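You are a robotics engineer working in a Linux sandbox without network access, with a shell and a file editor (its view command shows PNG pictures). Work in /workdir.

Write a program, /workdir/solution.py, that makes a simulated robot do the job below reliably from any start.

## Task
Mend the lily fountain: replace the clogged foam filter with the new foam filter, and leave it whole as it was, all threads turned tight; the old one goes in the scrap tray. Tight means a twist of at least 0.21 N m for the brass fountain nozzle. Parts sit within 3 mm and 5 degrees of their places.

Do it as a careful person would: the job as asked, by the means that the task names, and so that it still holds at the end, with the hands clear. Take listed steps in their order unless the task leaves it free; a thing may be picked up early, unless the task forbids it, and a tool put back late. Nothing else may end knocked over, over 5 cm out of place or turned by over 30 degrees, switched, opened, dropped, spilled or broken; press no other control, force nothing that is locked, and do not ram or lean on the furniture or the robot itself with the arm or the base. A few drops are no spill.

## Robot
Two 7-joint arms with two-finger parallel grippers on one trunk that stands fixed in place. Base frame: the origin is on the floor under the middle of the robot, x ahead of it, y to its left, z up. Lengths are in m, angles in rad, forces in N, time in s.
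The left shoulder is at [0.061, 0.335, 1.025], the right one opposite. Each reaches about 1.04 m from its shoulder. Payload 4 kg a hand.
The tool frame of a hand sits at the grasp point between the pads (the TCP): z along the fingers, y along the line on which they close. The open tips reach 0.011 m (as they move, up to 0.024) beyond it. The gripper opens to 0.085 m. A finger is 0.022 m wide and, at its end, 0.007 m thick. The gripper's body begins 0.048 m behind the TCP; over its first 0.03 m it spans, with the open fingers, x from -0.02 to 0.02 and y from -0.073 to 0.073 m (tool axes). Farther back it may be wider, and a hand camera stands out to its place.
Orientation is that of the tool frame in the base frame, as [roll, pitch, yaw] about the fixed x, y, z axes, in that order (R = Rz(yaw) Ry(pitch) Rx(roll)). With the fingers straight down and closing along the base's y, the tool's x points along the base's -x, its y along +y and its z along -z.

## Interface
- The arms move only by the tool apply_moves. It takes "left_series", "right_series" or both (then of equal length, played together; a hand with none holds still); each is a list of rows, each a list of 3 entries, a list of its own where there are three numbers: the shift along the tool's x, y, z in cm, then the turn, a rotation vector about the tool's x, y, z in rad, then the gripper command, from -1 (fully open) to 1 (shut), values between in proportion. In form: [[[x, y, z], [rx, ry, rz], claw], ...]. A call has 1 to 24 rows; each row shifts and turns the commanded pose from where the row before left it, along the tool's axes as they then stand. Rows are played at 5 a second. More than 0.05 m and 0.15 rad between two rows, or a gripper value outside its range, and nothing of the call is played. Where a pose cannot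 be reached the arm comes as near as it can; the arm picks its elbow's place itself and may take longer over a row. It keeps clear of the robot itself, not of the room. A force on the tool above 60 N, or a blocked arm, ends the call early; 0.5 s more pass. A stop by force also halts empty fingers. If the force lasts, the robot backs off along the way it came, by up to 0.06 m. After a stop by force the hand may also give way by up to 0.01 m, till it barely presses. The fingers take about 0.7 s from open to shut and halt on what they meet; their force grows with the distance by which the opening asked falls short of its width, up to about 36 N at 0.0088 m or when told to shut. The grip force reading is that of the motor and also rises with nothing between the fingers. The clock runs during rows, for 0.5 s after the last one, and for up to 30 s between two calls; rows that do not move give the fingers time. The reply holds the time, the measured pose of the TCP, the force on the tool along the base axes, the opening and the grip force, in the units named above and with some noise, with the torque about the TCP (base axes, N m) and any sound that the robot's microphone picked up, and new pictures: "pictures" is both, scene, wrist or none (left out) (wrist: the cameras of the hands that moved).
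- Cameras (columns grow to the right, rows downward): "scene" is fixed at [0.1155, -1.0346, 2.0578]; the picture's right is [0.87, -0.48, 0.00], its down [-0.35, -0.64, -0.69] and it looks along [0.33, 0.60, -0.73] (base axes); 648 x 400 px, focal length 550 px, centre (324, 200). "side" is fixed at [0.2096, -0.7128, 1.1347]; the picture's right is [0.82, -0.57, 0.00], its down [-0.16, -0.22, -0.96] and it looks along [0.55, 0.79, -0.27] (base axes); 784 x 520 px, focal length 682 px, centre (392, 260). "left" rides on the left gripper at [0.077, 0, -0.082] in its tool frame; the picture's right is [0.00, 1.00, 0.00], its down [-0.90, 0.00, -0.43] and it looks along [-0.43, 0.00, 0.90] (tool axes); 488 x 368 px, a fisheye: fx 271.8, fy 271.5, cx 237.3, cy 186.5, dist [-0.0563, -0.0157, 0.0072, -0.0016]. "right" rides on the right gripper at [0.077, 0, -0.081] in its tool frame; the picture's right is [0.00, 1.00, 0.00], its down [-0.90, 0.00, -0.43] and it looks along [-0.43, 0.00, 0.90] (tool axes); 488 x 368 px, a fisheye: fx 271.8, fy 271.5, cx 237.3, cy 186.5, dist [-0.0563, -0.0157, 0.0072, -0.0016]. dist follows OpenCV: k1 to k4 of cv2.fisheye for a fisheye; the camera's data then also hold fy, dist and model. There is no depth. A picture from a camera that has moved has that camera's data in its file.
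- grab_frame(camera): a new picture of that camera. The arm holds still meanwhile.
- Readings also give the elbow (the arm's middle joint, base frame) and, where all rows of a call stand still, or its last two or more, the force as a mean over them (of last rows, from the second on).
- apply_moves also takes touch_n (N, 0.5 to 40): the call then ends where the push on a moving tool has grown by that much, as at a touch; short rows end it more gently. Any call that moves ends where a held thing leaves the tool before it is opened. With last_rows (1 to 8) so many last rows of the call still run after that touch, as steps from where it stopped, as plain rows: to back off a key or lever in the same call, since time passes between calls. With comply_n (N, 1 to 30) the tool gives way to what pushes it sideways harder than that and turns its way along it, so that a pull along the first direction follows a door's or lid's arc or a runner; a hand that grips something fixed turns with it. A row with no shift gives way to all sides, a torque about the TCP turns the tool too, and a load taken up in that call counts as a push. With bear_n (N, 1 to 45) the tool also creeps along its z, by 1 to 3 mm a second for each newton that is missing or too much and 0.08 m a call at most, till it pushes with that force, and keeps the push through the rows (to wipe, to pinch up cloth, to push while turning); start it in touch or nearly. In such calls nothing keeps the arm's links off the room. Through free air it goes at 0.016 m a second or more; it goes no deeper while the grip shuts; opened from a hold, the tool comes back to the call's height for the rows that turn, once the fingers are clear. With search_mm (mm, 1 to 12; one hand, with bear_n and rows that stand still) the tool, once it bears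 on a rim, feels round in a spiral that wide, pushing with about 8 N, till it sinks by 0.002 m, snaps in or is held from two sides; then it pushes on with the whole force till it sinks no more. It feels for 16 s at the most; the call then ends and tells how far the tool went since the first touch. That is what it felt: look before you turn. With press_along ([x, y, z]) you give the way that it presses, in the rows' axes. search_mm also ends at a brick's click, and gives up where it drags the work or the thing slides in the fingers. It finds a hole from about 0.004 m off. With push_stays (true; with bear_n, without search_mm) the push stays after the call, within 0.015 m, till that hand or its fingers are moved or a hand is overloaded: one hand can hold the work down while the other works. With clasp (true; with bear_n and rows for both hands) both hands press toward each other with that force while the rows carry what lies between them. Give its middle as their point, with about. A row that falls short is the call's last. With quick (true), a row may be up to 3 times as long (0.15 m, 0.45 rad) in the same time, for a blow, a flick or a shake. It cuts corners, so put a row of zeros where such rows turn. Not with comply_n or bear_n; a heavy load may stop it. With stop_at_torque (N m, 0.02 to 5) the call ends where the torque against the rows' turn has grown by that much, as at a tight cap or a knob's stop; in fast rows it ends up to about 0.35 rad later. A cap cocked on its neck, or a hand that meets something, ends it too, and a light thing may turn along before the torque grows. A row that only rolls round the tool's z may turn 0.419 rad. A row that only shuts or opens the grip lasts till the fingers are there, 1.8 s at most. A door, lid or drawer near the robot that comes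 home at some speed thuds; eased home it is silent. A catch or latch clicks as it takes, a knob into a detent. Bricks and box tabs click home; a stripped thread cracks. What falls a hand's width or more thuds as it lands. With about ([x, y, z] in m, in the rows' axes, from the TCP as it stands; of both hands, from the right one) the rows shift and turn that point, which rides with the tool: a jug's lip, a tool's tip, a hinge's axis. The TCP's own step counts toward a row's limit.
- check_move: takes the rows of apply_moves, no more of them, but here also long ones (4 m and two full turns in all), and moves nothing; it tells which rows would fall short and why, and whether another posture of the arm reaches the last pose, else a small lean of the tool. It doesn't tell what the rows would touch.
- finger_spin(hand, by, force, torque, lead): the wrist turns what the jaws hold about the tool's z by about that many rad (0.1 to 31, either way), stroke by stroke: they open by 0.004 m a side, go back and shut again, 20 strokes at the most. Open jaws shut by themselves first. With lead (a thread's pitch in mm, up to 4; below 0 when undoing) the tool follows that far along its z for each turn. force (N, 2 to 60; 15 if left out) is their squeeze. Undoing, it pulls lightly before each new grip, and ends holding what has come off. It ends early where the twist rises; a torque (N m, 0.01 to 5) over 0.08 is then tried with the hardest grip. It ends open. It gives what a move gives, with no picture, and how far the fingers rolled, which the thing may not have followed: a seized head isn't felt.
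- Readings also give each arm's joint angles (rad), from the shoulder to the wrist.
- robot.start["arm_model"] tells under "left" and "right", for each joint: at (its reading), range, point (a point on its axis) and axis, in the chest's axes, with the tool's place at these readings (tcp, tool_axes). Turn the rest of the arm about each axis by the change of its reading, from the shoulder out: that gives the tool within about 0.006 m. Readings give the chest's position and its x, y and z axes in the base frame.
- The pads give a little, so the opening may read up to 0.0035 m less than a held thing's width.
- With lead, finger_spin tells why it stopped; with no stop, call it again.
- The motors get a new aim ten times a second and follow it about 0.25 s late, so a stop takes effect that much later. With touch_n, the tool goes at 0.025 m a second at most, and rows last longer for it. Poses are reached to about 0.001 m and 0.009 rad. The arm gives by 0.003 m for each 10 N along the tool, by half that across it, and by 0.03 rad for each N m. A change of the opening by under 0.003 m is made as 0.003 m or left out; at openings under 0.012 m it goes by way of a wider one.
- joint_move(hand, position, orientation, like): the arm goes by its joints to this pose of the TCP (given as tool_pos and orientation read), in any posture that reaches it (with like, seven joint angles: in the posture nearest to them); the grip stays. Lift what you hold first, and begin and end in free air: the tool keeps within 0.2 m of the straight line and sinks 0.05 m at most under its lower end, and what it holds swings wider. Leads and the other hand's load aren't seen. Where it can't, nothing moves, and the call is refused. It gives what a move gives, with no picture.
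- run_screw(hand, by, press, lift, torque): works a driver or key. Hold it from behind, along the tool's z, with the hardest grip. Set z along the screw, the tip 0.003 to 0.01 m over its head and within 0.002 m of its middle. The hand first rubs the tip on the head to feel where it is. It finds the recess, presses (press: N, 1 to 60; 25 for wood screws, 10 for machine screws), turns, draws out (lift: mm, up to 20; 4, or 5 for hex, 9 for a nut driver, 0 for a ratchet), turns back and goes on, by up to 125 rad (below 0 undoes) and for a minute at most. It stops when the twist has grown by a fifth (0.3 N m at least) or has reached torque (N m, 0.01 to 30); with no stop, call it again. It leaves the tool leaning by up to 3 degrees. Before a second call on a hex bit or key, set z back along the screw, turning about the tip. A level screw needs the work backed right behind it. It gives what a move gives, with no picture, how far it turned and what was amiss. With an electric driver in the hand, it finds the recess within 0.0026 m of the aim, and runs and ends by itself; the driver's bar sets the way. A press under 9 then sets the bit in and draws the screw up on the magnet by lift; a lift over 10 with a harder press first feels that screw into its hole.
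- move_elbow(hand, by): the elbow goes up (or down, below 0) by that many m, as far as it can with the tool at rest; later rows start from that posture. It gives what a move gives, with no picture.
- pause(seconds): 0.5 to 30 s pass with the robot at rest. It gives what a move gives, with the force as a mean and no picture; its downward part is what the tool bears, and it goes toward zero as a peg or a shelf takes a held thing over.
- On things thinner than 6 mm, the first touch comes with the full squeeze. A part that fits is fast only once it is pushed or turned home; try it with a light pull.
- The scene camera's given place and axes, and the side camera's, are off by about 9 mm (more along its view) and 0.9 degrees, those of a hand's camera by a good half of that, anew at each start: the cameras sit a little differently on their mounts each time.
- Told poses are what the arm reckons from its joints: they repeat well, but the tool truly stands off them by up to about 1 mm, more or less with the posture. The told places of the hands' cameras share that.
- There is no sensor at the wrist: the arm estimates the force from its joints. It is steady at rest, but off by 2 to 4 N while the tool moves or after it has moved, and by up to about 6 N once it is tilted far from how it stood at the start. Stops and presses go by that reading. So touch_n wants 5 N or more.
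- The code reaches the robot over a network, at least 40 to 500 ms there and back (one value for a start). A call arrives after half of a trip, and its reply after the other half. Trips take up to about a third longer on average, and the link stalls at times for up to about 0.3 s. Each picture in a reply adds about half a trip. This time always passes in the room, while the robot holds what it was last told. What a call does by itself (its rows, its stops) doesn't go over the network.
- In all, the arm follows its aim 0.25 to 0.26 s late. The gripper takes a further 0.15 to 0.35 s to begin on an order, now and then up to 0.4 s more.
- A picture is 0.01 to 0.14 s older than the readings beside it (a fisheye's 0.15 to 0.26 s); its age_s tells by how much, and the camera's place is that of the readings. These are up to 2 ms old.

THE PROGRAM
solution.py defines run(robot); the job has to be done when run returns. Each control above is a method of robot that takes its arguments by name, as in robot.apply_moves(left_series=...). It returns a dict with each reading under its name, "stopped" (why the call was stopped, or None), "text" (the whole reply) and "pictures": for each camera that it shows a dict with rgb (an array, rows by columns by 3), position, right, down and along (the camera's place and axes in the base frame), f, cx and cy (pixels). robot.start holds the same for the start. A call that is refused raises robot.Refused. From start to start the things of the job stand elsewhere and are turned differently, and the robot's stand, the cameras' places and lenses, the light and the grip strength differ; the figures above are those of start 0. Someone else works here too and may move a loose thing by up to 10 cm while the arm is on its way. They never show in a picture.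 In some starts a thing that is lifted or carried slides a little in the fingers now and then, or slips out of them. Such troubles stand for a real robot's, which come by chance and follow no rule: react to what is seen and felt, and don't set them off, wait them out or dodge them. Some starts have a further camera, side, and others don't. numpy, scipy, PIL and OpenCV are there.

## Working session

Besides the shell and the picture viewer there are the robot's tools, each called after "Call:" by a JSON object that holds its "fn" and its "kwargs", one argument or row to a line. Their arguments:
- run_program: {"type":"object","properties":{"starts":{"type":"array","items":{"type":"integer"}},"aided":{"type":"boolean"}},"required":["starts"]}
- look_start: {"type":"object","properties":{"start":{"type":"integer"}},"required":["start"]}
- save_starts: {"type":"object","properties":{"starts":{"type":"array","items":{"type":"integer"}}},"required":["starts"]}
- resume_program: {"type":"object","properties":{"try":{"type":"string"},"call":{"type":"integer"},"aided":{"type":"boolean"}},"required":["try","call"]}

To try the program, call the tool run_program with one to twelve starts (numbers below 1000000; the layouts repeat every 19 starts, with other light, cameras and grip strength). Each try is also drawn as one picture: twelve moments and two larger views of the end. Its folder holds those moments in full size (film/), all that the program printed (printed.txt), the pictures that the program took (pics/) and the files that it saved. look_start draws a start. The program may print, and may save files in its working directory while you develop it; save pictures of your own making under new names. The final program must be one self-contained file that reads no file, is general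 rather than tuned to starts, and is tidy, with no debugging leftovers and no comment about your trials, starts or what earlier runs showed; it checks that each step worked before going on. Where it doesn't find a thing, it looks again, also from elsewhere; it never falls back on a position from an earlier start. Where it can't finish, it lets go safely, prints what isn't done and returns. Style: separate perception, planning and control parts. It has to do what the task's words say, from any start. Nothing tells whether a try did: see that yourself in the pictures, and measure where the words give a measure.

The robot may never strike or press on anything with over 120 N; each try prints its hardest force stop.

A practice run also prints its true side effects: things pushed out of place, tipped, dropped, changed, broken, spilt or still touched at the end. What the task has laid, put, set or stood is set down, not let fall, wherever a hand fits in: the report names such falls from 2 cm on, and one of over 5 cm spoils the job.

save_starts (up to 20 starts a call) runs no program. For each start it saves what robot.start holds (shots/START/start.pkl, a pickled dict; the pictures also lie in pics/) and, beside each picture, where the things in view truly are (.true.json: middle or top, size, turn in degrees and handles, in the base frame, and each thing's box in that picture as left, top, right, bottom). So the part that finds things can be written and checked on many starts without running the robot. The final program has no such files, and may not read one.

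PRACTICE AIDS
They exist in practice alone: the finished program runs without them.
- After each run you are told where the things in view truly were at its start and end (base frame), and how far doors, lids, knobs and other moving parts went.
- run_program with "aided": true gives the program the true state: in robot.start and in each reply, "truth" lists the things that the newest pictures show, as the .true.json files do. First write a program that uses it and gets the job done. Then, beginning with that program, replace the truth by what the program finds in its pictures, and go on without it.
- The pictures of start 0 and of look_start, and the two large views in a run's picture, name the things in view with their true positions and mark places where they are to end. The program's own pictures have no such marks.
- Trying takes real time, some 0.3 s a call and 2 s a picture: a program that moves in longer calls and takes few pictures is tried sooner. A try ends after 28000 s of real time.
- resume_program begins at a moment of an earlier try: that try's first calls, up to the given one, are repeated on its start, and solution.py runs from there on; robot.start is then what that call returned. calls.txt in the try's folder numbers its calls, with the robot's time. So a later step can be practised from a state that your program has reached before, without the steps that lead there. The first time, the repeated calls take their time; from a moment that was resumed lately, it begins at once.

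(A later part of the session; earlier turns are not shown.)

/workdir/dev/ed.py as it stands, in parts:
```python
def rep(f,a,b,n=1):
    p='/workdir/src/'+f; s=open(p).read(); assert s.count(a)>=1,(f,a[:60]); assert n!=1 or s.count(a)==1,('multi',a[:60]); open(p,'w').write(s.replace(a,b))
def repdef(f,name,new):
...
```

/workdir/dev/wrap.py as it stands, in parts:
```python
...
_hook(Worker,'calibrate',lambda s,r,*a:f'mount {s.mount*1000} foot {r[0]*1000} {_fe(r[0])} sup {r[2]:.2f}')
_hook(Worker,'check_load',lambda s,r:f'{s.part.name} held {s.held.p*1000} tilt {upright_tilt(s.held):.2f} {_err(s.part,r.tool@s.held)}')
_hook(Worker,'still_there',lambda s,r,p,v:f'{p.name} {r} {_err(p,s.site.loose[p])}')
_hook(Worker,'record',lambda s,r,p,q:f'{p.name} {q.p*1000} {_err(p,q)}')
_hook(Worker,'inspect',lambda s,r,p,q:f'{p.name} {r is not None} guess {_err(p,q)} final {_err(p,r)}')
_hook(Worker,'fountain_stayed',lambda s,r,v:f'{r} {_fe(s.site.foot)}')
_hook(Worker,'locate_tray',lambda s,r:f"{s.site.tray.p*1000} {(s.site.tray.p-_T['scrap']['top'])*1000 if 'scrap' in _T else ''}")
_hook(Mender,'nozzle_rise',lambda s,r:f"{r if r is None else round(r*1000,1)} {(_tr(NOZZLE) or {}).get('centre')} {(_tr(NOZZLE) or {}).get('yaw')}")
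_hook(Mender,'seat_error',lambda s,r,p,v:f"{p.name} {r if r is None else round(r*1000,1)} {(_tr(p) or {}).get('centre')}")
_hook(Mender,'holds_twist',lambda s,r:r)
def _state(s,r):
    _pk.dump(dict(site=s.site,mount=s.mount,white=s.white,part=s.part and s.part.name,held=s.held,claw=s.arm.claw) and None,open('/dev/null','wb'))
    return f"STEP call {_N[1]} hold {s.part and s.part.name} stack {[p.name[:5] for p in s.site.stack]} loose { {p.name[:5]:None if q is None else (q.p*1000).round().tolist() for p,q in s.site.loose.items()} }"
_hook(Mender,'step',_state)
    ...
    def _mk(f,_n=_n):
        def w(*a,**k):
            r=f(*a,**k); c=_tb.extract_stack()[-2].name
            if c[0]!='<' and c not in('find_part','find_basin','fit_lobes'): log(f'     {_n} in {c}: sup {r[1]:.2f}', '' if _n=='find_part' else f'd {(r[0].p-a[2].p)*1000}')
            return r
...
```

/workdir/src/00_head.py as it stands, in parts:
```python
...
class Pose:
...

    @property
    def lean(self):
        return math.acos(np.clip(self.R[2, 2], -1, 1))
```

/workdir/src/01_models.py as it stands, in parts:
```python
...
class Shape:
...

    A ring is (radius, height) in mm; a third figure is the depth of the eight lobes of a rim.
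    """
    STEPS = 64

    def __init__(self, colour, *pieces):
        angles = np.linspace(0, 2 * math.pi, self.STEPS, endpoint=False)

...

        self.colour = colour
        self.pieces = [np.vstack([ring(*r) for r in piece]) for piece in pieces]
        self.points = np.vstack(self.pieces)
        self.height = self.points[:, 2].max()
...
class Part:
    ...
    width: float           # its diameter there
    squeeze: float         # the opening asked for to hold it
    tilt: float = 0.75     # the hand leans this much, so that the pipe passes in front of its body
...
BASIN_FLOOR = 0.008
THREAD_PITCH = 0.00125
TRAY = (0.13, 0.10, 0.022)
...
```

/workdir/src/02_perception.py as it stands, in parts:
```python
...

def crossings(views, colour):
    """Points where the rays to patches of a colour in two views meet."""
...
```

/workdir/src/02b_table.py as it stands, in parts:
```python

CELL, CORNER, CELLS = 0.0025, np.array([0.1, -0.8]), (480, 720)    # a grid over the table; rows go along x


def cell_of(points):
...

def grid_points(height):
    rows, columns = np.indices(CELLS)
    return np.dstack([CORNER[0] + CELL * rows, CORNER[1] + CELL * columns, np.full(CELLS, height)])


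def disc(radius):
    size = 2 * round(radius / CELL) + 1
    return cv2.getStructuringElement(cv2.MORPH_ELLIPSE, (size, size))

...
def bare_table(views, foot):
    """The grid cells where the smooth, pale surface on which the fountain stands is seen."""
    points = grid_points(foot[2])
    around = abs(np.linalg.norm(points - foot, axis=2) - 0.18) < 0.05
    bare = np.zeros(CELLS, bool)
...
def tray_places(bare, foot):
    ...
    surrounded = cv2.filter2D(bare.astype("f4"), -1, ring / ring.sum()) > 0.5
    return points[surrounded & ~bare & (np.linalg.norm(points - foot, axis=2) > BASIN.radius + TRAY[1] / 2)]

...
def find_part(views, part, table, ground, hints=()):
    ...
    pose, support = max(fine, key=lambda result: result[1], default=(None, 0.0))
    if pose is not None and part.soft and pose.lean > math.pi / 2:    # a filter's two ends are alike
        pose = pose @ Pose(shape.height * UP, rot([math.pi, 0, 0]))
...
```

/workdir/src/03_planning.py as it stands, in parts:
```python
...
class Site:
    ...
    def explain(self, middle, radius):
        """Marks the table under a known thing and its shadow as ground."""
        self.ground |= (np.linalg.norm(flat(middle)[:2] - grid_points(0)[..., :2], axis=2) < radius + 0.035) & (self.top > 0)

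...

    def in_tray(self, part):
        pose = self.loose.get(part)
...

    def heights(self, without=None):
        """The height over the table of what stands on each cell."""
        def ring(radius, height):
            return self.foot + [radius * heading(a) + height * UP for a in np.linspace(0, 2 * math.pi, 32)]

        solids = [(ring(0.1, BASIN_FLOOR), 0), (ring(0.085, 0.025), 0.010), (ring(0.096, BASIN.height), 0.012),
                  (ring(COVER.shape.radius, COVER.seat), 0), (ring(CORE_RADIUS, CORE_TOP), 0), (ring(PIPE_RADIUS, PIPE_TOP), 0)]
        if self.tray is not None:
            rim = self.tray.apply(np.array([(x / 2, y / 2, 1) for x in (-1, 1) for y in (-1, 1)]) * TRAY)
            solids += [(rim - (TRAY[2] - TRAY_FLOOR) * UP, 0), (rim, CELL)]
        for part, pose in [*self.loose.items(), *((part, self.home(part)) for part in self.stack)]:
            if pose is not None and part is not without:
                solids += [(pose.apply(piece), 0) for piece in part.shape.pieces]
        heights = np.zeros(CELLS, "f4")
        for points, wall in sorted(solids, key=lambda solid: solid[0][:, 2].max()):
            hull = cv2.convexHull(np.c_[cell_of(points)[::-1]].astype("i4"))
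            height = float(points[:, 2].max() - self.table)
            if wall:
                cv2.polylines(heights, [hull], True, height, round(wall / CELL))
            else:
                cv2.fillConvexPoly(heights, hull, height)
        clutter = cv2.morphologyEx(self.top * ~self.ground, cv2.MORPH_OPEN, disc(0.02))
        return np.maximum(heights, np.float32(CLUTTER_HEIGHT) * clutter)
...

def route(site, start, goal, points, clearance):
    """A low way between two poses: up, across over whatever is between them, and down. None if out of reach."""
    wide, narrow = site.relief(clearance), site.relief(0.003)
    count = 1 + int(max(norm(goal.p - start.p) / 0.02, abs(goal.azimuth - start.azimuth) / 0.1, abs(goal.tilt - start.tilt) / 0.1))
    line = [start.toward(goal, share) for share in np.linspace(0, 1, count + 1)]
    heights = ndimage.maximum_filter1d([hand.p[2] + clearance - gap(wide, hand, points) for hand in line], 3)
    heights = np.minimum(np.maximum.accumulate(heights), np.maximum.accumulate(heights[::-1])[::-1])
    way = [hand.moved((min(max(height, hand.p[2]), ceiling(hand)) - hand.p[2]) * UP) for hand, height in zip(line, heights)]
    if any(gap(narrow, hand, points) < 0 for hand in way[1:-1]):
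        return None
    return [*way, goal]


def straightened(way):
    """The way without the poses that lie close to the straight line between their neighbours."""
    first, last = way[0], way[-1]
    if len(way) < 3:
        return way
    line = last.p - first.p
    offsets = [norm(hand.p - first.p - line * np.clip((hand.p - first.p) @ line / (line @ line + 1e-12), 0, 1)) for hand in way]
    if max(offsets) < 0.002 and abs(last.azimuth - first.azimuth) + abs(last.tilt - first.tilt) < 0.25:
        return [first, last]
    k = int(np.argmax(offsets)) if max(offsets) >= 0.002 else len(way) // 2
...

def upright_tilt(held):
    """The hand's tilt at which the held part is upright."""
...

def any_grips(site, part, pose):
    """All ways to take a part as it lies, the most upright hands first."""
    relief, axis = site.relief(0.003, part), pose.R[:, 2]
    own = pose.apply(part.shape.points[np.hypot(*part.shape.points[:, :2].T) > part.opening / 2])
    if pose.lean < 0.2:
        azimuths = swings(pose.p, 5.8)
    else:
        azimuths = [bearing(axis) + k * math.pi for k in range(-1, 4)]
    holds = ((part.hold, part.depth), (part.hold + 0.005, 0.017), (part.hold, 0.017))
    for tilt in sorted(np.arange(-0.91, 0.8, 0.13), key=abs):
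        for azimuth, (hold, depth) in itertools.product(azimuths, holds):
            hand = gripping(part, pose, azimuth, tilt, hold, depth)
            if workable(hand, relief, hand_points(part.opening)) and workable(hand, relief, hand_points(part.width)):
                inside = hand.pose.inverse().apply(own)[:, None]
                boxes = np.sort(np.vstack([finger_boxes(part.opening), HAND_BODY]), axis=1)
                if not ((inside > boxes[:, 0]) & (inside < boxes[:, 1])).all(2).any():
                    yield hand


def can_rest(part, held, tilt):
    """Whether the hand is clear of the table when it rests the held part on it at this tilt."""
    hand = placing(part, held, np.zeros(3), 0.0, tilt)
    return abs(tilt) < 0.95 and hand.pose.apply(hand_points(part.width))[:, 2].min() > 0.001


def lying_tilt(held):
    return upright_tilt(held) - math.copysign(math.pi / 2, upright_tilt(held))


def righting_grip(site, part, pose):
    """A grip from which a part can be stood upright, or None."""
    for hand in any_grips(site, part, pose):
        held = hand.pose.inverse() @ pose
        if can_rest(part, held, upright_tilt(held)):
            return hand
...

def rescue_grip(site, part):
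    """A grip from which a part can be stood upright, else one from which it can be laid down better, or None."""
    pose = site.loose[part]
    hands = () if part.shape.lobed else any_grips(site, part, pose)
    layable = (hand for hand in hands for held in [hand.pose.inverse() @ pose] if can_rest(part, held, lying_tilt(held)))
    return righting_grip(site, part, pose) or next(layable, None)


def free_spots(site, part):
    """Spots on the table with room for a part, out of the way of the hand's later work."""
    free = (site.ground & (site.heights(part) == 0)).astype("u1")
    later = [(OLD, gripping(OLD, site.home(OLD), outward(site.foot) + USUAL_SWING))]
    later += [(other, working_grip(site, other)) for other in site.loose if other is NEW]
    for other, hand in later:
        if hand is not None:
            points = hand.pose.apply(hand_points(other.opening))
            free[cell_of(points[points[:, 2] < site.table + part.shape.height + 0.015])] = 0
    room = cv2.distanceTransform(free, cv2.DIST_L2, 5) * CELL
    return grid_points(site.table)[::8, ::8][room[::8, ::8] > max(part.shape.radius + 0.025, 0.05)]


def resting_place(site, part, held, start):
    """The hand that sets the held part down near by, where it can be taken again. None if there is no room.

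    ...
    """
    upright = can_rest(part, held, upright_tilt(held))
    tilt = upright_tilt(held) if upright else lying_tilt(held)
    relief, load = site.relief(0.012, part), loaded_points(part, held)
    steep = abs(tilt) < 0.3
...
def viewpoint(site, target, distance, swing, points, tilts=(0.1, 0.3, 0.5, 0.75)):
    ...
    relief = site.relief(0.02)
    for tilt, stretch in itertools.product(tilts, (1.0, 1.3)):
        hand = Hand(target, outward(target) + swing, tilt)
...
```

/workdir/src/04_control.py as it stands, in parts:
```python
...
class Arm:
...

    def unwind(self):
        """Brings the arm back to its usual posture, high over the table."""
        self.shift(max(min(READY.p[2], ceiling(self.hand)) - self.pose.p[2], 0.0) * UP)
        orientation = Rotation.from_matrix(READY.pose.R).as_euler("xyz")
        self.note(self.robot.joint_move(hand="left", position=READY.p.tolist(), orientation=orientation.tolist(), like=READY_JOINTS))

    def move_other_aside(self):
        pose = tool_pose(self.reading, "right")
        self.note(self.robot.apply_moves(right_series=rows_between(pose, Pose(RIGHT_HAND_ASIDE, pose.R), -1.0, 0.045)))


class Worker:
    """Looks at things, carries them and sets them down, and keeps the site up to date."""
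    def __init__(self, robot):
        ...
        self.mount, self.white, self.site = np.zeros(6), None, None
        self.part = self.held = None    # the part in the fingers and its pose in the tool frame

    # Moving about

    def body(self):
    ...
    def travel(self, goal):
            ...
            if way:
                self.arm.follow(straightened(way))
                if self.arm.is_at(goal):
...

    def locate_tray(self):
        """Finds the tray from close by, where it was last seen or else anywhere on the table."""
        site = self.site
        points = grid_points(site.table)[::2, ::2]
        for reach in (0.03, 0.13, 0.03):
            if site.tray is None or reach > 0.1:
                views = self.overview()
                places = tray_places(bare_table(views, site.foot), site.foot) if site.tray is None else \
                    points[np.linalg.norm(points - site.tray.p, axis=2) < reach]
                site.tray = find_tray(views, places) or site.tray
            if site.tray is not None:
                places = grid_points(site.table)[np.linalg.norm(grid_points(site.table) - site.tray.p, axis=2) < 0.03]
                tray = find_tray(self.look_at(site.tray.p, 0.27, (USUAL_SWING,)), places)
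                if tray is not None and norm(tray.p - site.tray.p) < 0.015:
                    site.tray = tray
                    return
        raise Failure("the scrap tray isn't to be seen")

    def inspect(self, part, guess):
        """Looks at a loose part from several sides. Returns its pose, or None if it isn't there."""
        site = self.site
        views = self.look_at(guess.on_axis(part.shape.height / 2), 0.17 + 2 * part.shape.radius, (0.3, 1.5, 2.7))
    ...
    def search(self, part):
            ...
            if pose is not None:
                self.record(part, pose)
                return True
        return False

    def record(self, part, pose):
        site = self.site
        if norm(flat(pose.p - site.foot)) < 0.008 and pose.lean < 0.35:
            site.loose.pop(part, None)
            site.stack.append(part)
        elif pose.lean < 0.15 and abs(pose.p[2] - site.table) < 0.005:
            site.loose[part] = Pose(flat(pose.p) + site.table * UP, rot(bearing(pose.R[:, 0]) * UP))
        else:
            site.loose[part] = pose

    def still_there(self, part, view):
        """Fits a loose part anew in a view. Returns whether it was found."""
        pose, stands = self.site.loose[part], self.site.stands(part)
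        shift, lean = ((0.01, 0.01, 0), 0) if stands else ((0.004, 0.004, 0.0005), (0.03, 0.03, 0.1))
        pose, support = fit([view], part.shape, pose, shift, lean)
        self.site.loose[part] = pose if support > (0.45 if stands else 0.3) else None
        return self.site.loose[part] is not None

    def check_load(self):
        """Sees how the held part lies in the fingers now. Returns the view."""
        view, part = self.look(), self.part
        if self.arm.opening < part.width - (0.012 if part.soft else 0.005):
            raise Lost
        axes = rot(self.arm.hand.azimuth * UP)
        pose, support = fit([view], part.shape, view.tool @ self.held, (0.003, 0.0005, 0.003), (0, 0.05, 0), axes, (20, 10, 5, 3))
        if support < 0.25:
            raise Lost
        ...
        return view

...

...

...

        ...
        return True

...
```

```bash
cd /workdir; cp -r src src_v1; cat > /tmp/e1.py <<'E'
exec(open('/workdir/dev/ed.py').read())
# ---------------- models
rep(M,'''    A ring is (radius, height) in mm; a third figure is the depth of the eight lobes of a rim.
    """
    STEPS = 64

    def __init__(self, colour, *pieces):''','''    A ring is (radius, height) in mm; a third figure is the depth of the eight lobes of a rim.
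    A hollow body also has the rings of its upper face, from the axis outward.
    """
    STEPS = 64

    def __init__(self, colour, *pieces, hollow=None):''')
rep(M,'''        self.colour = colour
''','''        self.colour = colour
        self.hollow = None if hollow is None else np.array(hollow).T / 1000
''')
s=open('/workdir/src/'+M).read()
a=s.index('    squeeze: float '); b=s.index('THREAD_PITCH')
s=s[:a]+'''    opening: float         # of the fingers that come to take it
    squeeze: float         # the opening asked for to hold it
    tilt: float = 0.75     # the hand leans this much, so that the pipe passes in front of its body
    depth: float = 0.0073  # how far beyond the TCP the pads hold it
    soft: bool = False


BASIN = Shape("teal", [(78, 0), (87.6, 15), (94.6, 30), (101.1, 43.1), (100.3, 45)],    # with the pump's core and the pipe
              hollow=[(5, 171), (6, 45), (17, 45), (18, 16), (35, 16), (36, 8), (78, 8), (81, 25), (90, 30), (91, 45), (102, 45)])
OLD = Part("clogged filter", Shape("brown", [(28, 0), (28, 24)]), 0.016, 0.0197, 0.056, 0.070, 0.048)
NEW = Part("new filter", Shape("blue", [(28, 0), (28, 24)]), 0.016, 0.0197, 0.056, 0.070, 0.046, soft=True)
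COVER = Part("pump cover", Shape("black", [(35.2, 0), (35.2, 35), (34.9, 35.8)], [(15.9, 36), (15.9, 57.6)]),
             0.016, 0.0567, 0.032, 0.054, 0.020)
LARGE = Part("large dish", Shape("green", [(22, 0), (68, 18.9, 2.4), (66.1, 20.8, 2.4)], [(13.9, 10), (13.9, 44.6)],
                                 hollow=[(14, 45), (15, 10), (35, 10), (64, 21), (70, 21)]), 0.074, 0.0386, 0.028, 0.050, 0.015)
SMALL = Part("small dish", Shape("pink", [(23, 0), (23, 6)], [(23, 6), (46, 19.1, 1.5), (44.2, 20.9, 1.5)], [(14, 10), (14, 39.9)],
                                 hollow=[(14, 40), (15, 10), (24, 10), (43, 21), (47, 21)]), 0.119, 0.0346, 0.028, 0.050, 0.015)
NOZZLE = Part("nozzle", Shape("brass", [(13.4, 0), (13.5, 16.7), (10.2, 22), (6.8, 28), (3.3, 34)]),
              0.159, 0.0095, 0.027, 0.049, 0.0, tilt=0.0, depth=0.015)
FOUND = (OLD, COVER, LARGE, SMALL, NOZZLE)    # on the pipe from the bottom up
MENDED = (NEW, COVER, LARGE, SMALL, NOZZLE)

PIPE_TOP, CORE_TOP = 0.171, 0.045
'''+s[b:]
open('/workdir/src/'+M,'w').write(s)

# ---------------- perception
rep(P,'''def crossings(''','''def fit_held(view, part, shape, held):
    """The pose in the tool frame of a part between the pads, which can slide and turn only along them."""
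    def near(guess, shift, lean):
        return fit([view], shape, view.tool @ guess, (shift, 0.0005, shift), (0, lean, 0), view.tool.R, (20, 10, 5, 3))

    pose, support = near(held, 0.003, 0.05)
    if support < 0.5:
        sunk = (held.moved(view.tool.R.T @ UP * -sink) for sink in (0.0, 0.008))
        guesses = [pose.turned([0, turn, 0], pose.on_axis(part.hold)) for pose in sunk for turn in (-0.35, 0.0, 0.35)]
        other, other_support = max((near(guess, 0.006, 0.2) for guess in guesses), key=lambda result: result[1])
        if other_support > support + 0.15:
            pose, support = other, other_support
    return view.tool.inverse() @ pose, support


def crossings(''')
rep(T,'''def grid_points(height):
    rows, columns = np.indices(CELLS)
    return np.dstack([CORNER[0] + CELL * rows, CORNER[1] + CELL * columns, np.full(CELLS, height)])
''','''def grid_points(height):
    return np.dstack([GRID, np.full(CELLS, height)])


def distances(point):
    """How far each cell is from a point, on the level."""
    return np.hypot(GRID[..., 0] - point[0], GRID[..., 1] - point[1])
''')
rep(T,'''rows go along x
''','''rows go along x
GRID = CORNER + CELL * np.dstack(np.indices(CELLS))
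''')
rep(T,'abs(np.linalg.norm(points - foot, axis=2) - 0.18)','abs(distances(foot) - 0.18)')
rep(T,'''    points = grid_points(foot[2])
    ring =''','''    ring =''')
rep(T,'return points[surrounded & ~bare & (np.linalg.norm(points - foot, axis=2) > BASIN','return grid_points(foot[2])[surrounded & ~bare & (distances(foot) > BASIN')
rep(T,'and part.soft and pose.lean','and part in (OLD, NEW) and pose.lean')

# ---------------- planning
rep(PL,'(np.linalg.norm(flat(middle)[:2] - grid_points(0)[..., :2], axis=2) < radius + 0.035)','(distances(middle) < radius + 0.035)')
repdef(PL,'heights','''
    def heights(self, without=None):
        """The height over the table of what stands on each cell."""
        def outline_of(points):
            return cv2.convexHull(np.c_[cell_of(points)[::-1]].astype("i4"))

        heights = CLUTTER_HEIGHT * cv2.morphologyEx(self.top * ~self.ground, cv2.MORPH_OPEN, disc(0.02))
        if self.tray is not None:
            rim = outline_of(self.tray.apply(np.array([(x / 2, y / 2, 0) for x in (-1, 1) for y in (-1, 1)]) * TRAY))
            layer = cv2.polylines(cv2.fillConvexPoly(np.zeros(CELLS), rim, TRAY_FLOOR), [rim], True, TRAY[2])
            heights = np.maximum(heights, layer)
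        parts = {**self.loose, **{part: self.home(part) for part in self.stack}}
        things = [(part.shape, pose) for part, pose in parts.items() if pose is not None and part is not without]
        for shape, pose in [(BASIN, Pose(self.foot)), *things]:
            if shape.hollow is not None and pose.lean < 0.2:
                layers = [np.interp(distances(pose.p), *shape.hollow, right=-1) + pose.p[2] - self.table]
            else:
                layers = [cv2.fillConvexPoly(np.zeros(CELLS), outline_of(points), points[:, 2].max() - self.table)
                          for points in map(pose.apply, shape.pieces)]
            heights = np.max([heights, *layers], axis=0)
        return heights.astype("f4")
''')
rep(PL,'''    def heights(self''','''    def record(self, part, pose):
        """Books a part where it has been seen."""
        if norm(pose.p - self.foot - part.seat * UP) < (0.008 if part is NOZZLE else 0.004) and pose.lean < 0.12:
            self.loose.pop(part, None)
            self.stack.append(part)
        elif pose.lean < 0.15 and abs(pose.p[2] - self.table) < 0.005:
            self.loose[part] = Pose(flat(pose.p) + self.table * UP, rot(bearing(pose.R[:, 0]) * UP))
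        else:
            self.loose[part] = pose

    def lose(self, part):
        """Books a part's place as unknown."""
        self.stack = [other for other in self.stack if other is not part]
        self.loose[part] = None

    def heights(self''')
repdef(PL,'route','''
def route(site, start, goal, points, clearance):
    """A low way between two poses: up, across over whatever is between them, and down. None if out of reach.

    Where the arm can't lift the hand high enough on the direct line, the hand swings first or last,
    or goes round by the robot's side.
    """
    wide, narrow = site.relief(clearance), site.relief(0.003)
    between = start.toward(goal, 0.5)
    for stations in ([], [replace(start, azimuth=goal.azimuth)], [replace(goal, azimuth=start.azimuth)],
                     [between.moved(-0.15 * heading(outward(between.p)))]):
        line = [start]
        for a, b in zip([start, *stations], [*stations, goal]):
            count = 1 + int(max(norm(b.p - a.p) / 0.02, abs(b.azimuth - a.azimuth) / 0.1, abs(b.tilt - a.tilt) / 0.1))
            line += [a.toward(b, (k + 1) / count) for k in range(count)]
        heights = ndimage.maximum_filter1d([hand.p[2] + clearance - gap(wide, hand, points) for hand in line], 3)
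        heights = np.minimum(np.maximum.accumulate(heights), np.maximum.accumulate(heights[::-1])[::-1])
        way = [hand.moved((min(max(height, hand.p[2]), ceiling(hand)) - hand.p[2]) * UP) for hand, height in zip(line, heights)]
        if all(gap(narrow, hand, points) >= 0 for hand in way[1:-1]):
            return [*way, goal]
    return None
''')
repdef(PL,'upright_tilt','''
def pressed_into_line(part, held):
    """How a part that lies like this in the tool frame lies once the flat pads have shut on it."""
    axis = held.R[:, 2]
    wanted = axis * ((0, 1, 0) if by_ends(held) else (1, 0, 1))
    middle = held.on_axis(part.shape.height / 2 if by_ends(held) else part.hold)
    turn = Rotation.align_vectors([wanted / norm(wanted)], [axis])[0].as_rotvec()
    held = held.turned(turn, middle).moved([0, -middle[1], 0])
    if part.shape.lobed or by_ends(held):
        return held
    return Pose(held.p, np.c_[np.cross([0, 1, 0], held.R[:, 2]), [0, 1, 0], held.R[:, 2]])


def by_ends(held):
    return abs(held.R[1, 2]) > 0.7


def upright_tilt(held):
    """The hand's tilt at which the held part is upright."""
    return math.atan2(-held.R[0, 2], -held.R[2, 2])


def fit_for_pipe(part, held):
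    """Whether a part is held well enough to go onto the pipe."""
    return not by_ends(held) and abs(upright_tilt(held) - part.tilt) < 0.12 and norm(held.on_axis(part.hold) - part.depth * UP) < 0.006
''')
repdef(PL,'any_grips','''
def any_grips(site, part, pose):
    """All ways to take a part as it lies, the most upright hands first. A nozzle that lies can be taken by its ends."""
    relief, along = site.relief(0.003, part), bearing(pose.R[:, 2])
    own = pose.apply(part.shape.points[np.hypot(*part.shape.points[:, :2].T) > part.opening / 2])
    boxes = np.sort(np.vstack([finger_boxes(part.opening), HAND_BODY]), axis=1)
    holds = [(part.hold, part.depth), (part.hold + 0.005, 0.017), (part.hold, 0.017)]
    azimuths = swings(pose.p, 5.8) if pose.lean < 0.2 else [along + k * math.pi for k in range(-1, 4)]
    kinds = [list(itertools.product(azimuths, holds))]
    if part is NOZZLE and abs(pose.lean - math.pi / 2) < 0.6:
        kinds.append([(azimuth + math.pi / 2, (part.shape.height / 2, depth)) for azimuth in azimuths for depth in (0.012, 0.017)])
    for kind, tilt in itertools.product(kinds, sorted(np.arange(-0.91, 0.8, 0.13), key=abs)):
        for azimuth, (hold, depth) in kind:
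            hand = gripping(part, pose, azimuth, tilt, hold, depth)
            if workable(hand, relief, hand_points(part.opening)) and workable(hand, relief, hand_points(part.width)):
                inside = hand.pose.inverse().apply(own)[:, None]
                if not ((inside > boxes[:, 0]) & (inside < boxes[:, 1])).all(2).any():
                    yield hand
''')
repdef(PL,'can_rest','''
def can_rest(part, held, tilt):
    """Whether the hand is clear of the table when it rests the held part on it at this tilt."""
    hand = placing(part, held, np.zeros(3), 0.0, tilt)
    return abs(tilt) < 0.95 and hand.pose.apply(hand_points(part.width))[:, 2].min() > 0.001


def can_stand(part, held):
    return not by_ends(held) and can_rest(part, held, upright_tilt(held))
''')
repdef(PL,'lying_tilt','''
def resting_tilt(part, held):
    """The hand's tilt for setting the held part down: standing if the grip allows it, else lying."""
    if by_ends(held):
        return 0.0
    tilt = upright_tilt(held)
    return tilt if can_stand(part, held) else tilt - math.copysign(math.pi / 2, tilt)
''')
repdef(PL,'righting_grip','''
def righting_grip(site, part, pose):
    """A grip from which a part can be stood upright, or None."""
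    return next((hand for hand in any_grips(site, part, pose) if can_stand(part, held_by(hand, part, pose))), None)
''')
repdef(PL,'rescue_grip','''
def rescue_grip(site, part):
    """A grip from which a part can be stood upright, else one from which it can be laid down better, or None."""
    pose = site.loose[part]
    grips = ((hand, held_by(hand, part, pose)) for hand in any_grips(site, part, pose) if not part.shape.lobed)
    return righting_grip(site, part, pose) or next((hand for hand, held in grips if can_rest(part, held, resting_tilt(part, held))), None)
''')
rep(PL,'''def pressed_into_line(part, held):
    """How a part that lies like this in the tool frame lies once the flat pads have shut on it."""
    axis''','''def held_by(hand, part, pose):
    """A part's pose in the tool frame once the flat pads have shut on it and pressed it into line."""
    held = hand.pose.inverse() @ pose
    axis''')
repdef(PL,'free_spots','''
def free_spots(site, part):
    """Spots on the table with room for a part, out of the way of the hand's later work."""
    free = (site.ground & (site.heights(part) == 0)).astype("u1")
    later = [gripping(OLD, site.home(OLD), outward(site.foot) + USUAL_SWING)]
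    if site.tray is not None and not site.in_tray(OLD):
        later.append(gripping(OLD, site.tray, outward(site.tray.p) + USUAL_SWING))
    if NEW in site.loose and part is not NEW:
        later.append(working_grip(site, NEW))
    for hand in filter(None, later):
        points = hand.pose.apply(hand_points(OLD.opening))
        free[cell_of(points[points[:, 2] < site.table + part.shape.height + 0.015])] = 0
    room = cv2.distanceTransform(free, cv2.DIST_L2, 5) * CELL
    return grid_points(site.table)[::8, ::8][room[::8, ::8] > max(part.shape.radius + 0.025, 0.05)]
''')
rep(PL,'''    upright = can_rest(part, held, upright_tilt(held))
    tilt = upright_tilt(held) if upright else lying_tilt(held)
''','''    upright, tilt = can_stand(part, held), resting_tilt(part, held)
''')
E
python3 /tmp/e1.py; sed -n '/def resting_place/,/^def viewpoint/p' src/03_planning.py; grep -n 'BASIN_FLOOR\|CORE_RADIUS\|PIPE_RADIUS\|\.soft' src/*.py | cut -c1-150
```

```text
def resting_place(site, part, held, start):
    """The hand that sets the held part down near by, where it can be taken again. None if there is no room.

    The part is stood upright if the grip allows it, and else laid so that a next grip does.
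    """
    upright, tilt = can_stand(part, held), resting_tilt(part, held)
    relief, load = site.relief(0.012, part), loaded_points(part, held)
    steep = abs(tilt) < 0.3

    def effort(choice):
        spot, azimuth = choice
        awkward = 0.01 * abs(azimuth - start.azimuth) if steep else 0.1 * abs(azimuth - outward(spot) - USUAL_SWING)
        return norm(flat(spot - start.p)) + norm(spot - site.foot) + awkward

    for spot, azimuth in sorted(((spot, a) for spot in free_spots(site, part) for a in swings(spot, 5.8)), key=effort):
        hand = placing(part, held, spot, azimuth, tilt)
        if not workable(hand, relief, hand_points(part.opening)):
            continue
        pose = hand.pose @ held
        if upright:
            again = any(workable(gripping(part, pose, a), relief, hand_points(part.opening)) for a in swings(spot, 1.0))
        else:
            again = abs(wrap(bearing(-pose.R[:, 2]) - outward(spot) - USUAL_SWING)) < 0.3 and righting_grip(site, part, pose)
        if again and route(site, start, hand.moved(0.015 * UP), load, 0.015):
            return hand
    return None


def viewpoint(site, target, distance, swing, points, tilts=(0.1, 0.3, 0.5, 0.75)):
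src/04_control.py:254:        if self.arm.opening < part.width - (0.012 if part.soft else 0.005):
src/04_control.py:310:            arm.lower(hand.p[2] - (0.0015 if part.soft else 0.004), force, 0.003)
src/04_control.py:316:        part, pose = self.let_go(part.width + 0.007 if part.soft else part.opening)
src/05_job.py:172:        if not part.soft:
src/05_job.py:202:        if part.soft:
```

```bash
cd /workdir; cat > /tmp/e2.py <<'E'
exec(open('/workdir/dev/ed.py').read())
rep(PL,'def viewpoint(site, target, distance, swing, points, tilts=(0.1, 0.3, 0.5, 0.75)):','def viewpoint(site, target, distance, swing, points):')
rep(PL,'itertools.product(tilts, (1.0, 1.3))','itertools.product((0.1, 0.3, 0.5, 0.75), (1.0, 1.3))')
# ---------------- control
rep(C,'''    @property
    def joints(self):''','''    @property
    def feels_load(self):
        return self.reading["left_grip_force"] > 0.7 and self.opening > 0.004

    @property
    def joints(self):''')
repdef(C,'unwind','''
    def unwind(self):
        """Draws the hand up and back, and brings the arm into its usual posture from there."""
        hand = self.hand
        high = hand.moved(max(min(READY.p[2], ceiling(hand)) - hand.p[2], 0.0) * UP)
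        self.follow([high, replace(hand, p=flat(SHOULDER) + 0.45 * heading(outward(hand.p)) + READY.p[2] * UP)])
        orientation = Rotation.from_matrix(READY.pose.R).as_euler("xyz").tolist()
        try:
            self.note(self.robot.joint_move(hand="left", position=READY.p.tolist(), orientation=orientation, like=READY_JOINTS))
        except self.robot.Refused as refusal:
            raise Failure(f"the arm doesn't get back into its usual posture ({refusal})") from refusal
''')
rep(C,'''        self.part = self.held = None    # the part in the fingers and its pose in the tool frame
''','''        self.part = self.held = None    # the part in the fingers and its pose in the tool frame
        self.squashed = None            # a soft part's shape in the fingers
        self.bias = None                # where the camera sees the held part, from where it is
''')
rep(C,'self.arm.follow(straightened(way))','self.arm.follow(straightened(way), step=0.02 if self.part else 0.035)')
repdef(C,'look_at','''
    def look_at(self, target, distance, swings_wanted):
        views = []
        for swing in swings_wanted:
            hand = viewpoint(self.site, target, distance, swing, self.body())
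            if hand is not None:
                self.travel(hand)
                views.append(self.look_past_load())
        return views
''')
repdef(C,'locate_tray','''
    def locate_tray(self):
        """Finds the tray from close by; from high up first, if it isn't where it was last seen."""
        site = self.site
        points = grid_points(site.table)
        for attempt in range(3):
            if site.tray is None or attempt:
                views = self.overview()
                if site.tray is None or attempt > 1:
                    places = tray_places(bare_table(views, site.foot), site.foot)
                else:
                    places = points[distances(site.tray.p) < 0.13][::3]
                site.tray = find_tray(views, places) or site.tray
            if site.tray is not None:
                tray = find_tray(self.look_at(site.tray.p, 0.27, [USUAL_SWING]), points[distances(site.tray.p) < 0.03])
                if tray is not None and norm(tray.p - site.tray.p) < 0.015:
                    site.tray = tray
                    site.explain(tray.p, math.hypot(*TRAY[:2]) / 2)
                    return
        raise Failure("the scrap tray isn't to be seen")
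''')
repdef(C,'record','')
rep(C,'''                self.record(part, pose)
                return True
        return False

''','''                site.record(part, pose)
                return True
        return False
''')
repdef(C,'still_there','''
    def still_there(self, part):
        """Fits a loose part anew from where the hand is. One that lies askew may be hidden from here, and is given the benefit."""
        site = self.site
        stands = site.stands(part)
        shift, lean = ((0.01, 0.01, 0), 0) if stands else ((0.004, 0.004, 0.0005), (0.03, 0.03, 0.1))
        pose, support = fit([self.look()], part.shape, site.loose[part], shift, lean)
        if support > 0.45:
            site.loose[part] = pose
        elif stands:
            site.lose(part)
        return site.loose[part] is not None
''')
repdef(C,'check_load','''
    def check_load(self):
        """Makes sure that the part is still held and sees how it lies in the fingers now. Returns the view.

        How far off squashed foam is can't be told from its size; only changes from the first look count.
        """
        view, part = self.look(), self.part
        expected = self.held @ self.bias if self.bias else self.held
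        seen, support = fit_held(view, part, self.squashed or part.shape, expected)
        if not self.arm.feels_load and (support < 0.5 or norm(seen.p - expected.p) > 0.005):
            raise Lost
        if support > 0.3:
            self.bias = self.bias or self.held.inverse() @ seen
            self.held = seen @ self.bias.inverse()
        return view
''')
repdef(C,'close_on','''
    def close_on(self, part, pose):
        """Shuts the fingers on a part and takes it off the site's books."""
        self.arm.grip(part.squeeze)
        self.part, self.held = part, held_by(self.arm.hand, part, pose)
        self.squashed = part.shape.squashed(self.arm.opening + 0.001) if part.soft else None
        self.bias = None if part.soft else Pose(np.zeros(3))
        self.site.loose.pop(part, None)
''')
repdef(C,'let_go','''
    def let_go(self):
        """Opens the fingers a little. Returns the pose in which the part was left."""
        pose, width = self.arm.pose @ self.held, max(self.arm.opening, self.part.width)
        self.part = self.held = None
        self.arm.grip(width + 0.009)
        return pose
''')
repdef(C,'pick_up','''
    def pick_up(self, part, hand):
        """Takes a loose part in the planned grip. Returns False if it has moved too far for that."""
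        site, arm = self.site, self.arm
        planned = site.loose[part]
        arm.grip(part.opening)
        self.travel(hand.moved(HOVER))
        for above in (True, False):
            if not self.still_there(part) or norm(site.loose[part].p - planned.p) > 0.008:
                arm.shift((hand.p + HOVER - arm.pose.p)[2] * UP)
                return False
            aim = hand.moved(flat(site.loose[part].on_axis(part.hold) - planned.on_axis(part.hold)))
            if above:
                arm.follow([aim.moved(0.04 * UP)])
                arm.lower(aim.p[2], 7)
            elif norm(flat(aim.p - arm.pose.p)) > 0.001:
                arm.shift(flat(aim.p - arm.pose.p), 0.003)
        self.close_on(part, site.loose[part])
        arm.shift(0.015 * UP, 0.008)
        self.check_load()
        return True
''')
repdef(C,'set_down','''
    def set_down(self, hand):
        """Rests the held part where this hand would, lets go and sees that it stays."""
        site, arm, part = self.site, self.arm, self.part
        planned = hand.pose @ self.held
        spot = flat(planned.on_axis(part.shape.height / 2)) + planned.apply(part.shape.points)[:, 2].min() * UP
        self.travel(hand.moved(0.015 * UP))
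        self.check_load()
        hand = placing(part, self.held, spot, hand.azimuth, resting_tilt(part, self.held) if planned.lean < 0.3 else hand.tilt)
        arm.follow([hand.moved(0.01 * UP)])
        for force in (5, 8):
            arm.lower(hand.p[2] - (0.0015 if part.soft else 0.004), force, 0.003)
            if arm.pose.p[2] < hand.p[2] + 0.004:
                break
        else:
            arm.shift(HOVER)
            raise Failure(f"something is in the way of the {part.name}")
        pose = self.let_go()
        arm.shift(HOVER)
        pose, support = fit([self.look()], part.shape, pose, (0.004, 0.004, 0.001), (0.05, 0.05, 0.05))
        site.record(part, pose) if support > 0.45 else site.lose(part)
''')
# ---------------- job
rep(J,'''        self.tight = False

    @property''','''        self.whole_views = []    # of the fountain before it is taken apart
        self.tight = False

    @property''')
rep(J,'''        site.loose[NEW] = None
        if support > 0.4:
            site.explain(pose.p, NEW.shape.radius)
            self.record(NEW, pose)''','''        site.lose(NEW)
        if support > 0.4:
            site.explain(pose.p, NEW.shape.radius)
            site.record(NEW, pose)''')
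repdef(J,'centre_on_nozzle','''
    def surround_nozzle(self):
        """Sets the open fingers round the nozzle. Returns the view from above."""
        view = self.reach_over_pipe(NOZZLE)
        self.arm.follow([self.on_nozzle(0.002, self.azimuth)], step=0.012)
        return view

    def centre_on_nozzle(self):
        """Views from all sides, with the fingers round the nozzle, tell exactly where its axis is."""
        site, arm = self.site, self.arm
        views = [self.surround_nozzle()]
        for reading in (-1.8, 0.4, WOUND):
            arm.wind(reading)
            views.append(self.look())
        views, self.whole_views = self.whole_views + views, []
        foot, poses, support = self.calibrate(views, site.foot, {part: site.home(part) for part in FOUND[2:]})
        if support < 0.5:
            raise Failure("the fountain doesn't look as it should")
        site.foot = foot
        arm.settle(self.on_nozzle())
''')
rep(J,'self.let_go(NOZZLE.width + 0.01)','self.let_go()')
repdef(J,'screw_tight','''
    def screw_tight(self):
        """Turns the nozzle down its thread till the twist rises, and proves that it is home and tight."""
        arm = self.arm
        if not arm.is_at(self.on_nozzle(), 0.012, 0.2):
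            self.surround_nozzle()
        arm.follow([self.on_nozzle(0.004)], step=0.004)
        for _ in range(12):
            arm.grip(NOZZLE.width + 0.01)
            arm.wind(-WOUND)
            rise = self.nozzle_rise()
            if rise is None:
                break
            arm.settle(self.on_nozzle(min(max(rise, 0.0), 0.005)))
            arm.grip(0.0)
            if arm.wind(WOUND, lead=THREAD_PITCH, stop_at_torque=0.25) and self.holds_twist():
                rise = self.nozzle_rise()
                self.tight = rise is not None and rise < 0.0015
                break
        self.leave_nozzle()
        if rise is None:
            self.site.lose(NOZZLE)
        elif not self.tight:
            self.unscrew()
            raise Failure("the nozzle doesn't screw home")
''')
repdef(J,'slide_off','''
    def slide_off(self, part):
        site, arm = self.site, self.arm
        self.reach_over_pipe(part)
        pose = site.seat(part)
        hand = gripping(part, pose, self.azimuth)
        arm.follow([hand.moved(0.04 * UP)])
        arm.lower(hand.p[2], 8, 0.005)
        arm.settle(hand)
        self.close_on(part, pose)
        site.stack.pop()
        if part not in (OLD, NEW):    # the basin's wall hides a filter from the camera
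            self.note_home(part)
        arm.shift((site.table + PIPE_TOP + 0.01 - pose.p[2]) * UP, 0.015)
        self.check_load()
''')
repdef(J,'seat_error','''
    def seat_error(self, part, view):
        """How far the top part is seen above its seat, or None if it isn't seen there."""
        seat = self.site.seat(part)
        pose, support = fit([view], part.shape, seat, (0, 0.001, 0.01), 0, rot(self.azimuth * UP), (24, 12, 6, 3))
        return pose.p[2] - seat.p[2] if support > 0.25 else None
''')
rep(PL,'''    def in_tray(''','''    def seat(self, part):
        """A part's pose on the fountain, true to the pipe's axis."""
        return Pose(self.foot + part.seat * UP, rot(bearing(self.homes[part].R[:, 0]) * UP))

    def in_tray(''')
rep(J,'gripping(lowest, Pose(self.site.foot + lowest.seat * UP), self.azimuth)','gripping(lowest, self.site.seat(lowest), self.azimuth)')
rep(J,'gripping(NOZZLE, Pose(self.site.foot + (NOZZLE.seat + rise) * UP), azimuth or self.arm.hand.azimuth)','gripping(NOZZLE, self.site.seat(NOZZLE).moved(rise * UP), self.arm.hand.azimuth if azimuth is None else azimuth)')
rep(J,'seat = Pose(self.site.foot + NOZZLE.seat * UP)','seat = self.site.seat(NOZZLE)')
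rep(J,'Pose(site.foot + (NOZZLE.seat + arm.pose.p[2] - self.on_nozzle().p[2]) * UP))','site.seat(NOZZLE).moved((arm.pose.p[2] - self.on_nozzle().p[2]) * UP))')
rep(J,'gripping(SMALL, Pose(self.site.foot + SMALL.seat * UP), self.azimuth)','gripping(SMALL, self.site.seat(SMALL), self.azimuth)')
rep(J,'norm(pose.p - site.foot - part.seat * UP) < 0.003','norm(pose.p - site.seat(part).p) < 0.003')
repdef(J,'slide_on','''
    def line_up(self):
        """Holds the part over the pipe's tip. Returns False if it has slid too far in the fingers to go on."""
        for _ in range(5):
            self.travel(self.over_pipe())
            view = self.check_load()
            if not fit_for_pipe(self.part, self.held):
                return False
            if self.fountain_stayed(self.look_past_load(view)):
                self.arm.settle(self.over_pipe())
                return True
        raise Failure("the fountain doesn't stay in its place")

    def slide_on(self):
        """Threads the held part onto the pipe, lowers it to its seat and lets go."""
        arm, part = self.arm, self.part
        top = self.over_pipe().p[2]
        seated = top - (PIPE_TOP + 0.005 - part.seat)
        if part.soft:
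            self.push_filter_home(seated)
        else:
            slack = 0.0065 if part is NOZZLE else 0.003
            for force in (6, 8, 8, 8):
                arm.lower(seated - 0.003, force, 0.005)
                if arm.pose.p[2] < seated + slack:
                    break
                arm.feel_for_hole()
            if arm.pose.p[2] > seated + slack:
                arm.shift((top - arm.pose.p[2]) * UP)
                raise Failure(f"the {part.name} doesn't go onto the pipe")
        self.let_go()
        self.site.stack.append(part)
''')
repdef(J,'put_on','''
    def put_on(self):
        part = self.part
        if not self.line_up():
            return
        self.slide_on()
        if part is not NOZZLE:
            self.arm.shift(HOVER)
            rise = self.seat_error(part, self.reach_over_pipe(part))
            if rise is None or abs(rise) > 0.0025:
                self.site.lose(part)
                raise Failure(f"the {part.name} doesn't sit right")
''')
repdef(J,'scrap','''
    def scrap(self):
        """Sets the held filter in the tray; on the table instead, for a steeper grip, if the hand doesn't get in."""
        site = self.site
        self.locate_tray()
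        self.check_load()
        tilt, relief = resting_tilt(OLD, self.held), site.relief(0.0)
        hands = (placing(OLD, self.held, site.tray.p + TRAY_FLOOR * UP, azimuth, tilt) for azimuth in swings(site.tray.p))
        hand = next((hand for hand in hands if workable(hand, relief, hand_points(OLD.width))), None)
        if hand is None:
            self.park()
        else:
            self.set_down(hand)
            self.locate_tray()
''')
repdef(J,'take_off_top','''
    def take_off_top(self):
        part = self.site.stack[-1]
        self.unscrew() if part is NOZZLE else self.slide_off(part)

    def fetch(self, part):
        hand = rescue_grip(self.site, part) if part is OLD else working_grip(self.site, part)
        if hand is not None:
            self.pick_up(part, hand)
        elif not self.rescue(part):
            raise Failure(f"the {part.name} can't be reached")

    def recover(self, part):
        """Looks for a part that is astray, or stands it up; where neither works, it may be under the top part."""
        lost = self.site.loose[part] is None
        if not (self.search(part) if lost else self.rescue(part)):
            if not self.site.stack:
                raise Failure(f"the {part.name} can't be {'found' if lost else 'reached'}")
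            self.take_off_top()
''')
repdef(J,'step','''
    def step(self):
        """Does the next thing that is due. Returns False when nothing is."""
        site = self.site
        astray = [part for part in site.loose if not site.stands(part) and not (part is OLD and site.in_tray(part))]
        in_order = tuple(site.stack) == MENDED[:len(site.stack)]
        if self.part is OLD:
            self.scrap()
        elif self.part:
            due = in_order and not astray and self.part is self.wanted()
            self.put_on() if due and fit_for_pipe(self.part, self.held) else self.park()
        elif astray:
            self.recover(astray[0])
        elif not in_order:
            self.take_off_top()
        elif self.wanted():
            self.fetch(self.wanted())
        elif not self.tight:
            self.screw_tight()
        else:
            return False
        return True
''')
repdef(J,'mend','''
    def mend(self):
        self.arm.move_other_aside()
        self.survey()
        failures = 0
        for _ in range(90):
            try:
                if not self.step():
                    return
            except Lost:
                part = self.part or self.site.stack[-1]
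                print(f"The {part.name} has slipped out of the fingers.")
                self.part = self.held = None
                self.site.lose(part)
                self.arm.grip(part.opening)
            except Failure as failure:
                failures += 1
                if failures > 5:
                    raise
                print(f"Trying again: {failure}.")
        raise Failure("the job takes too many steps")
''')
E
python3 /tmp/e2.py
python3 - <<'E'
p='/workdir/dev/wrap.py'; s=open(p).read()
s=s.replace("_hook(Worker,'still_there',lambda s,r,p,v:","_hook(Worker,'still_there',lambda s,r,p:")
s=s.replace("_hook(Worker,'record',","_hook(Site,'record',")
s=s.replace("""    _pk.dump(dict(site=s.site,mount=s.mount,white=s.white,part=s.part and s.part.name,held=s.held,claw=s.arm.claw) and None,open('/dev/null','wb'))
""","""    _dump(s,f'state_{_N[1]:03d}.pkl')
""")
s=s.replace("def _state(s,r):","""def _pp(p): return None if p is None else (p.p,p.R)
def _dump(s,f):
    t=s.site
    _pk.dump(dict(foot=t.foot,homes={k.name:_pp(v) for k,v in t.homes.items()},stack=[p.name for p in t.stack],loose={k.name:_pp(v) for k,v in t.loose.items()},tray=_pp(t.tray),top=np.packbits(t.top>0),ground=np.packbits(t.ground),mount=s.mount,white=s.white,part=s.part and s.part.name,held=_pp(s.held),bias=_pp(s.bias),claw=s.arm.claw,tight=s.tight,hand=(s.arm.hand.p,s.arm.hand.azimuth,s.arm.hand.tilt),opening=s.arm.opening),open(f,'wb'))
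_hook(Mender,'survey',lambda s,r:_dump(s,f'state_{_N[1]:03d}.pkl'))
def _state(s,r):""")
s=s.replace("if c[0]!='<' and c not in('find_part','find_basin','fit_lobes')","if c[0]!='<' and c not in('find_part','find_basin','fit_lobes')")
open(p,'w').write(s)
E
./mk.sh dev/wrap.py; grep -n 'self.record\|unseated' src/*.py
```

```text
1689 solution.py
```

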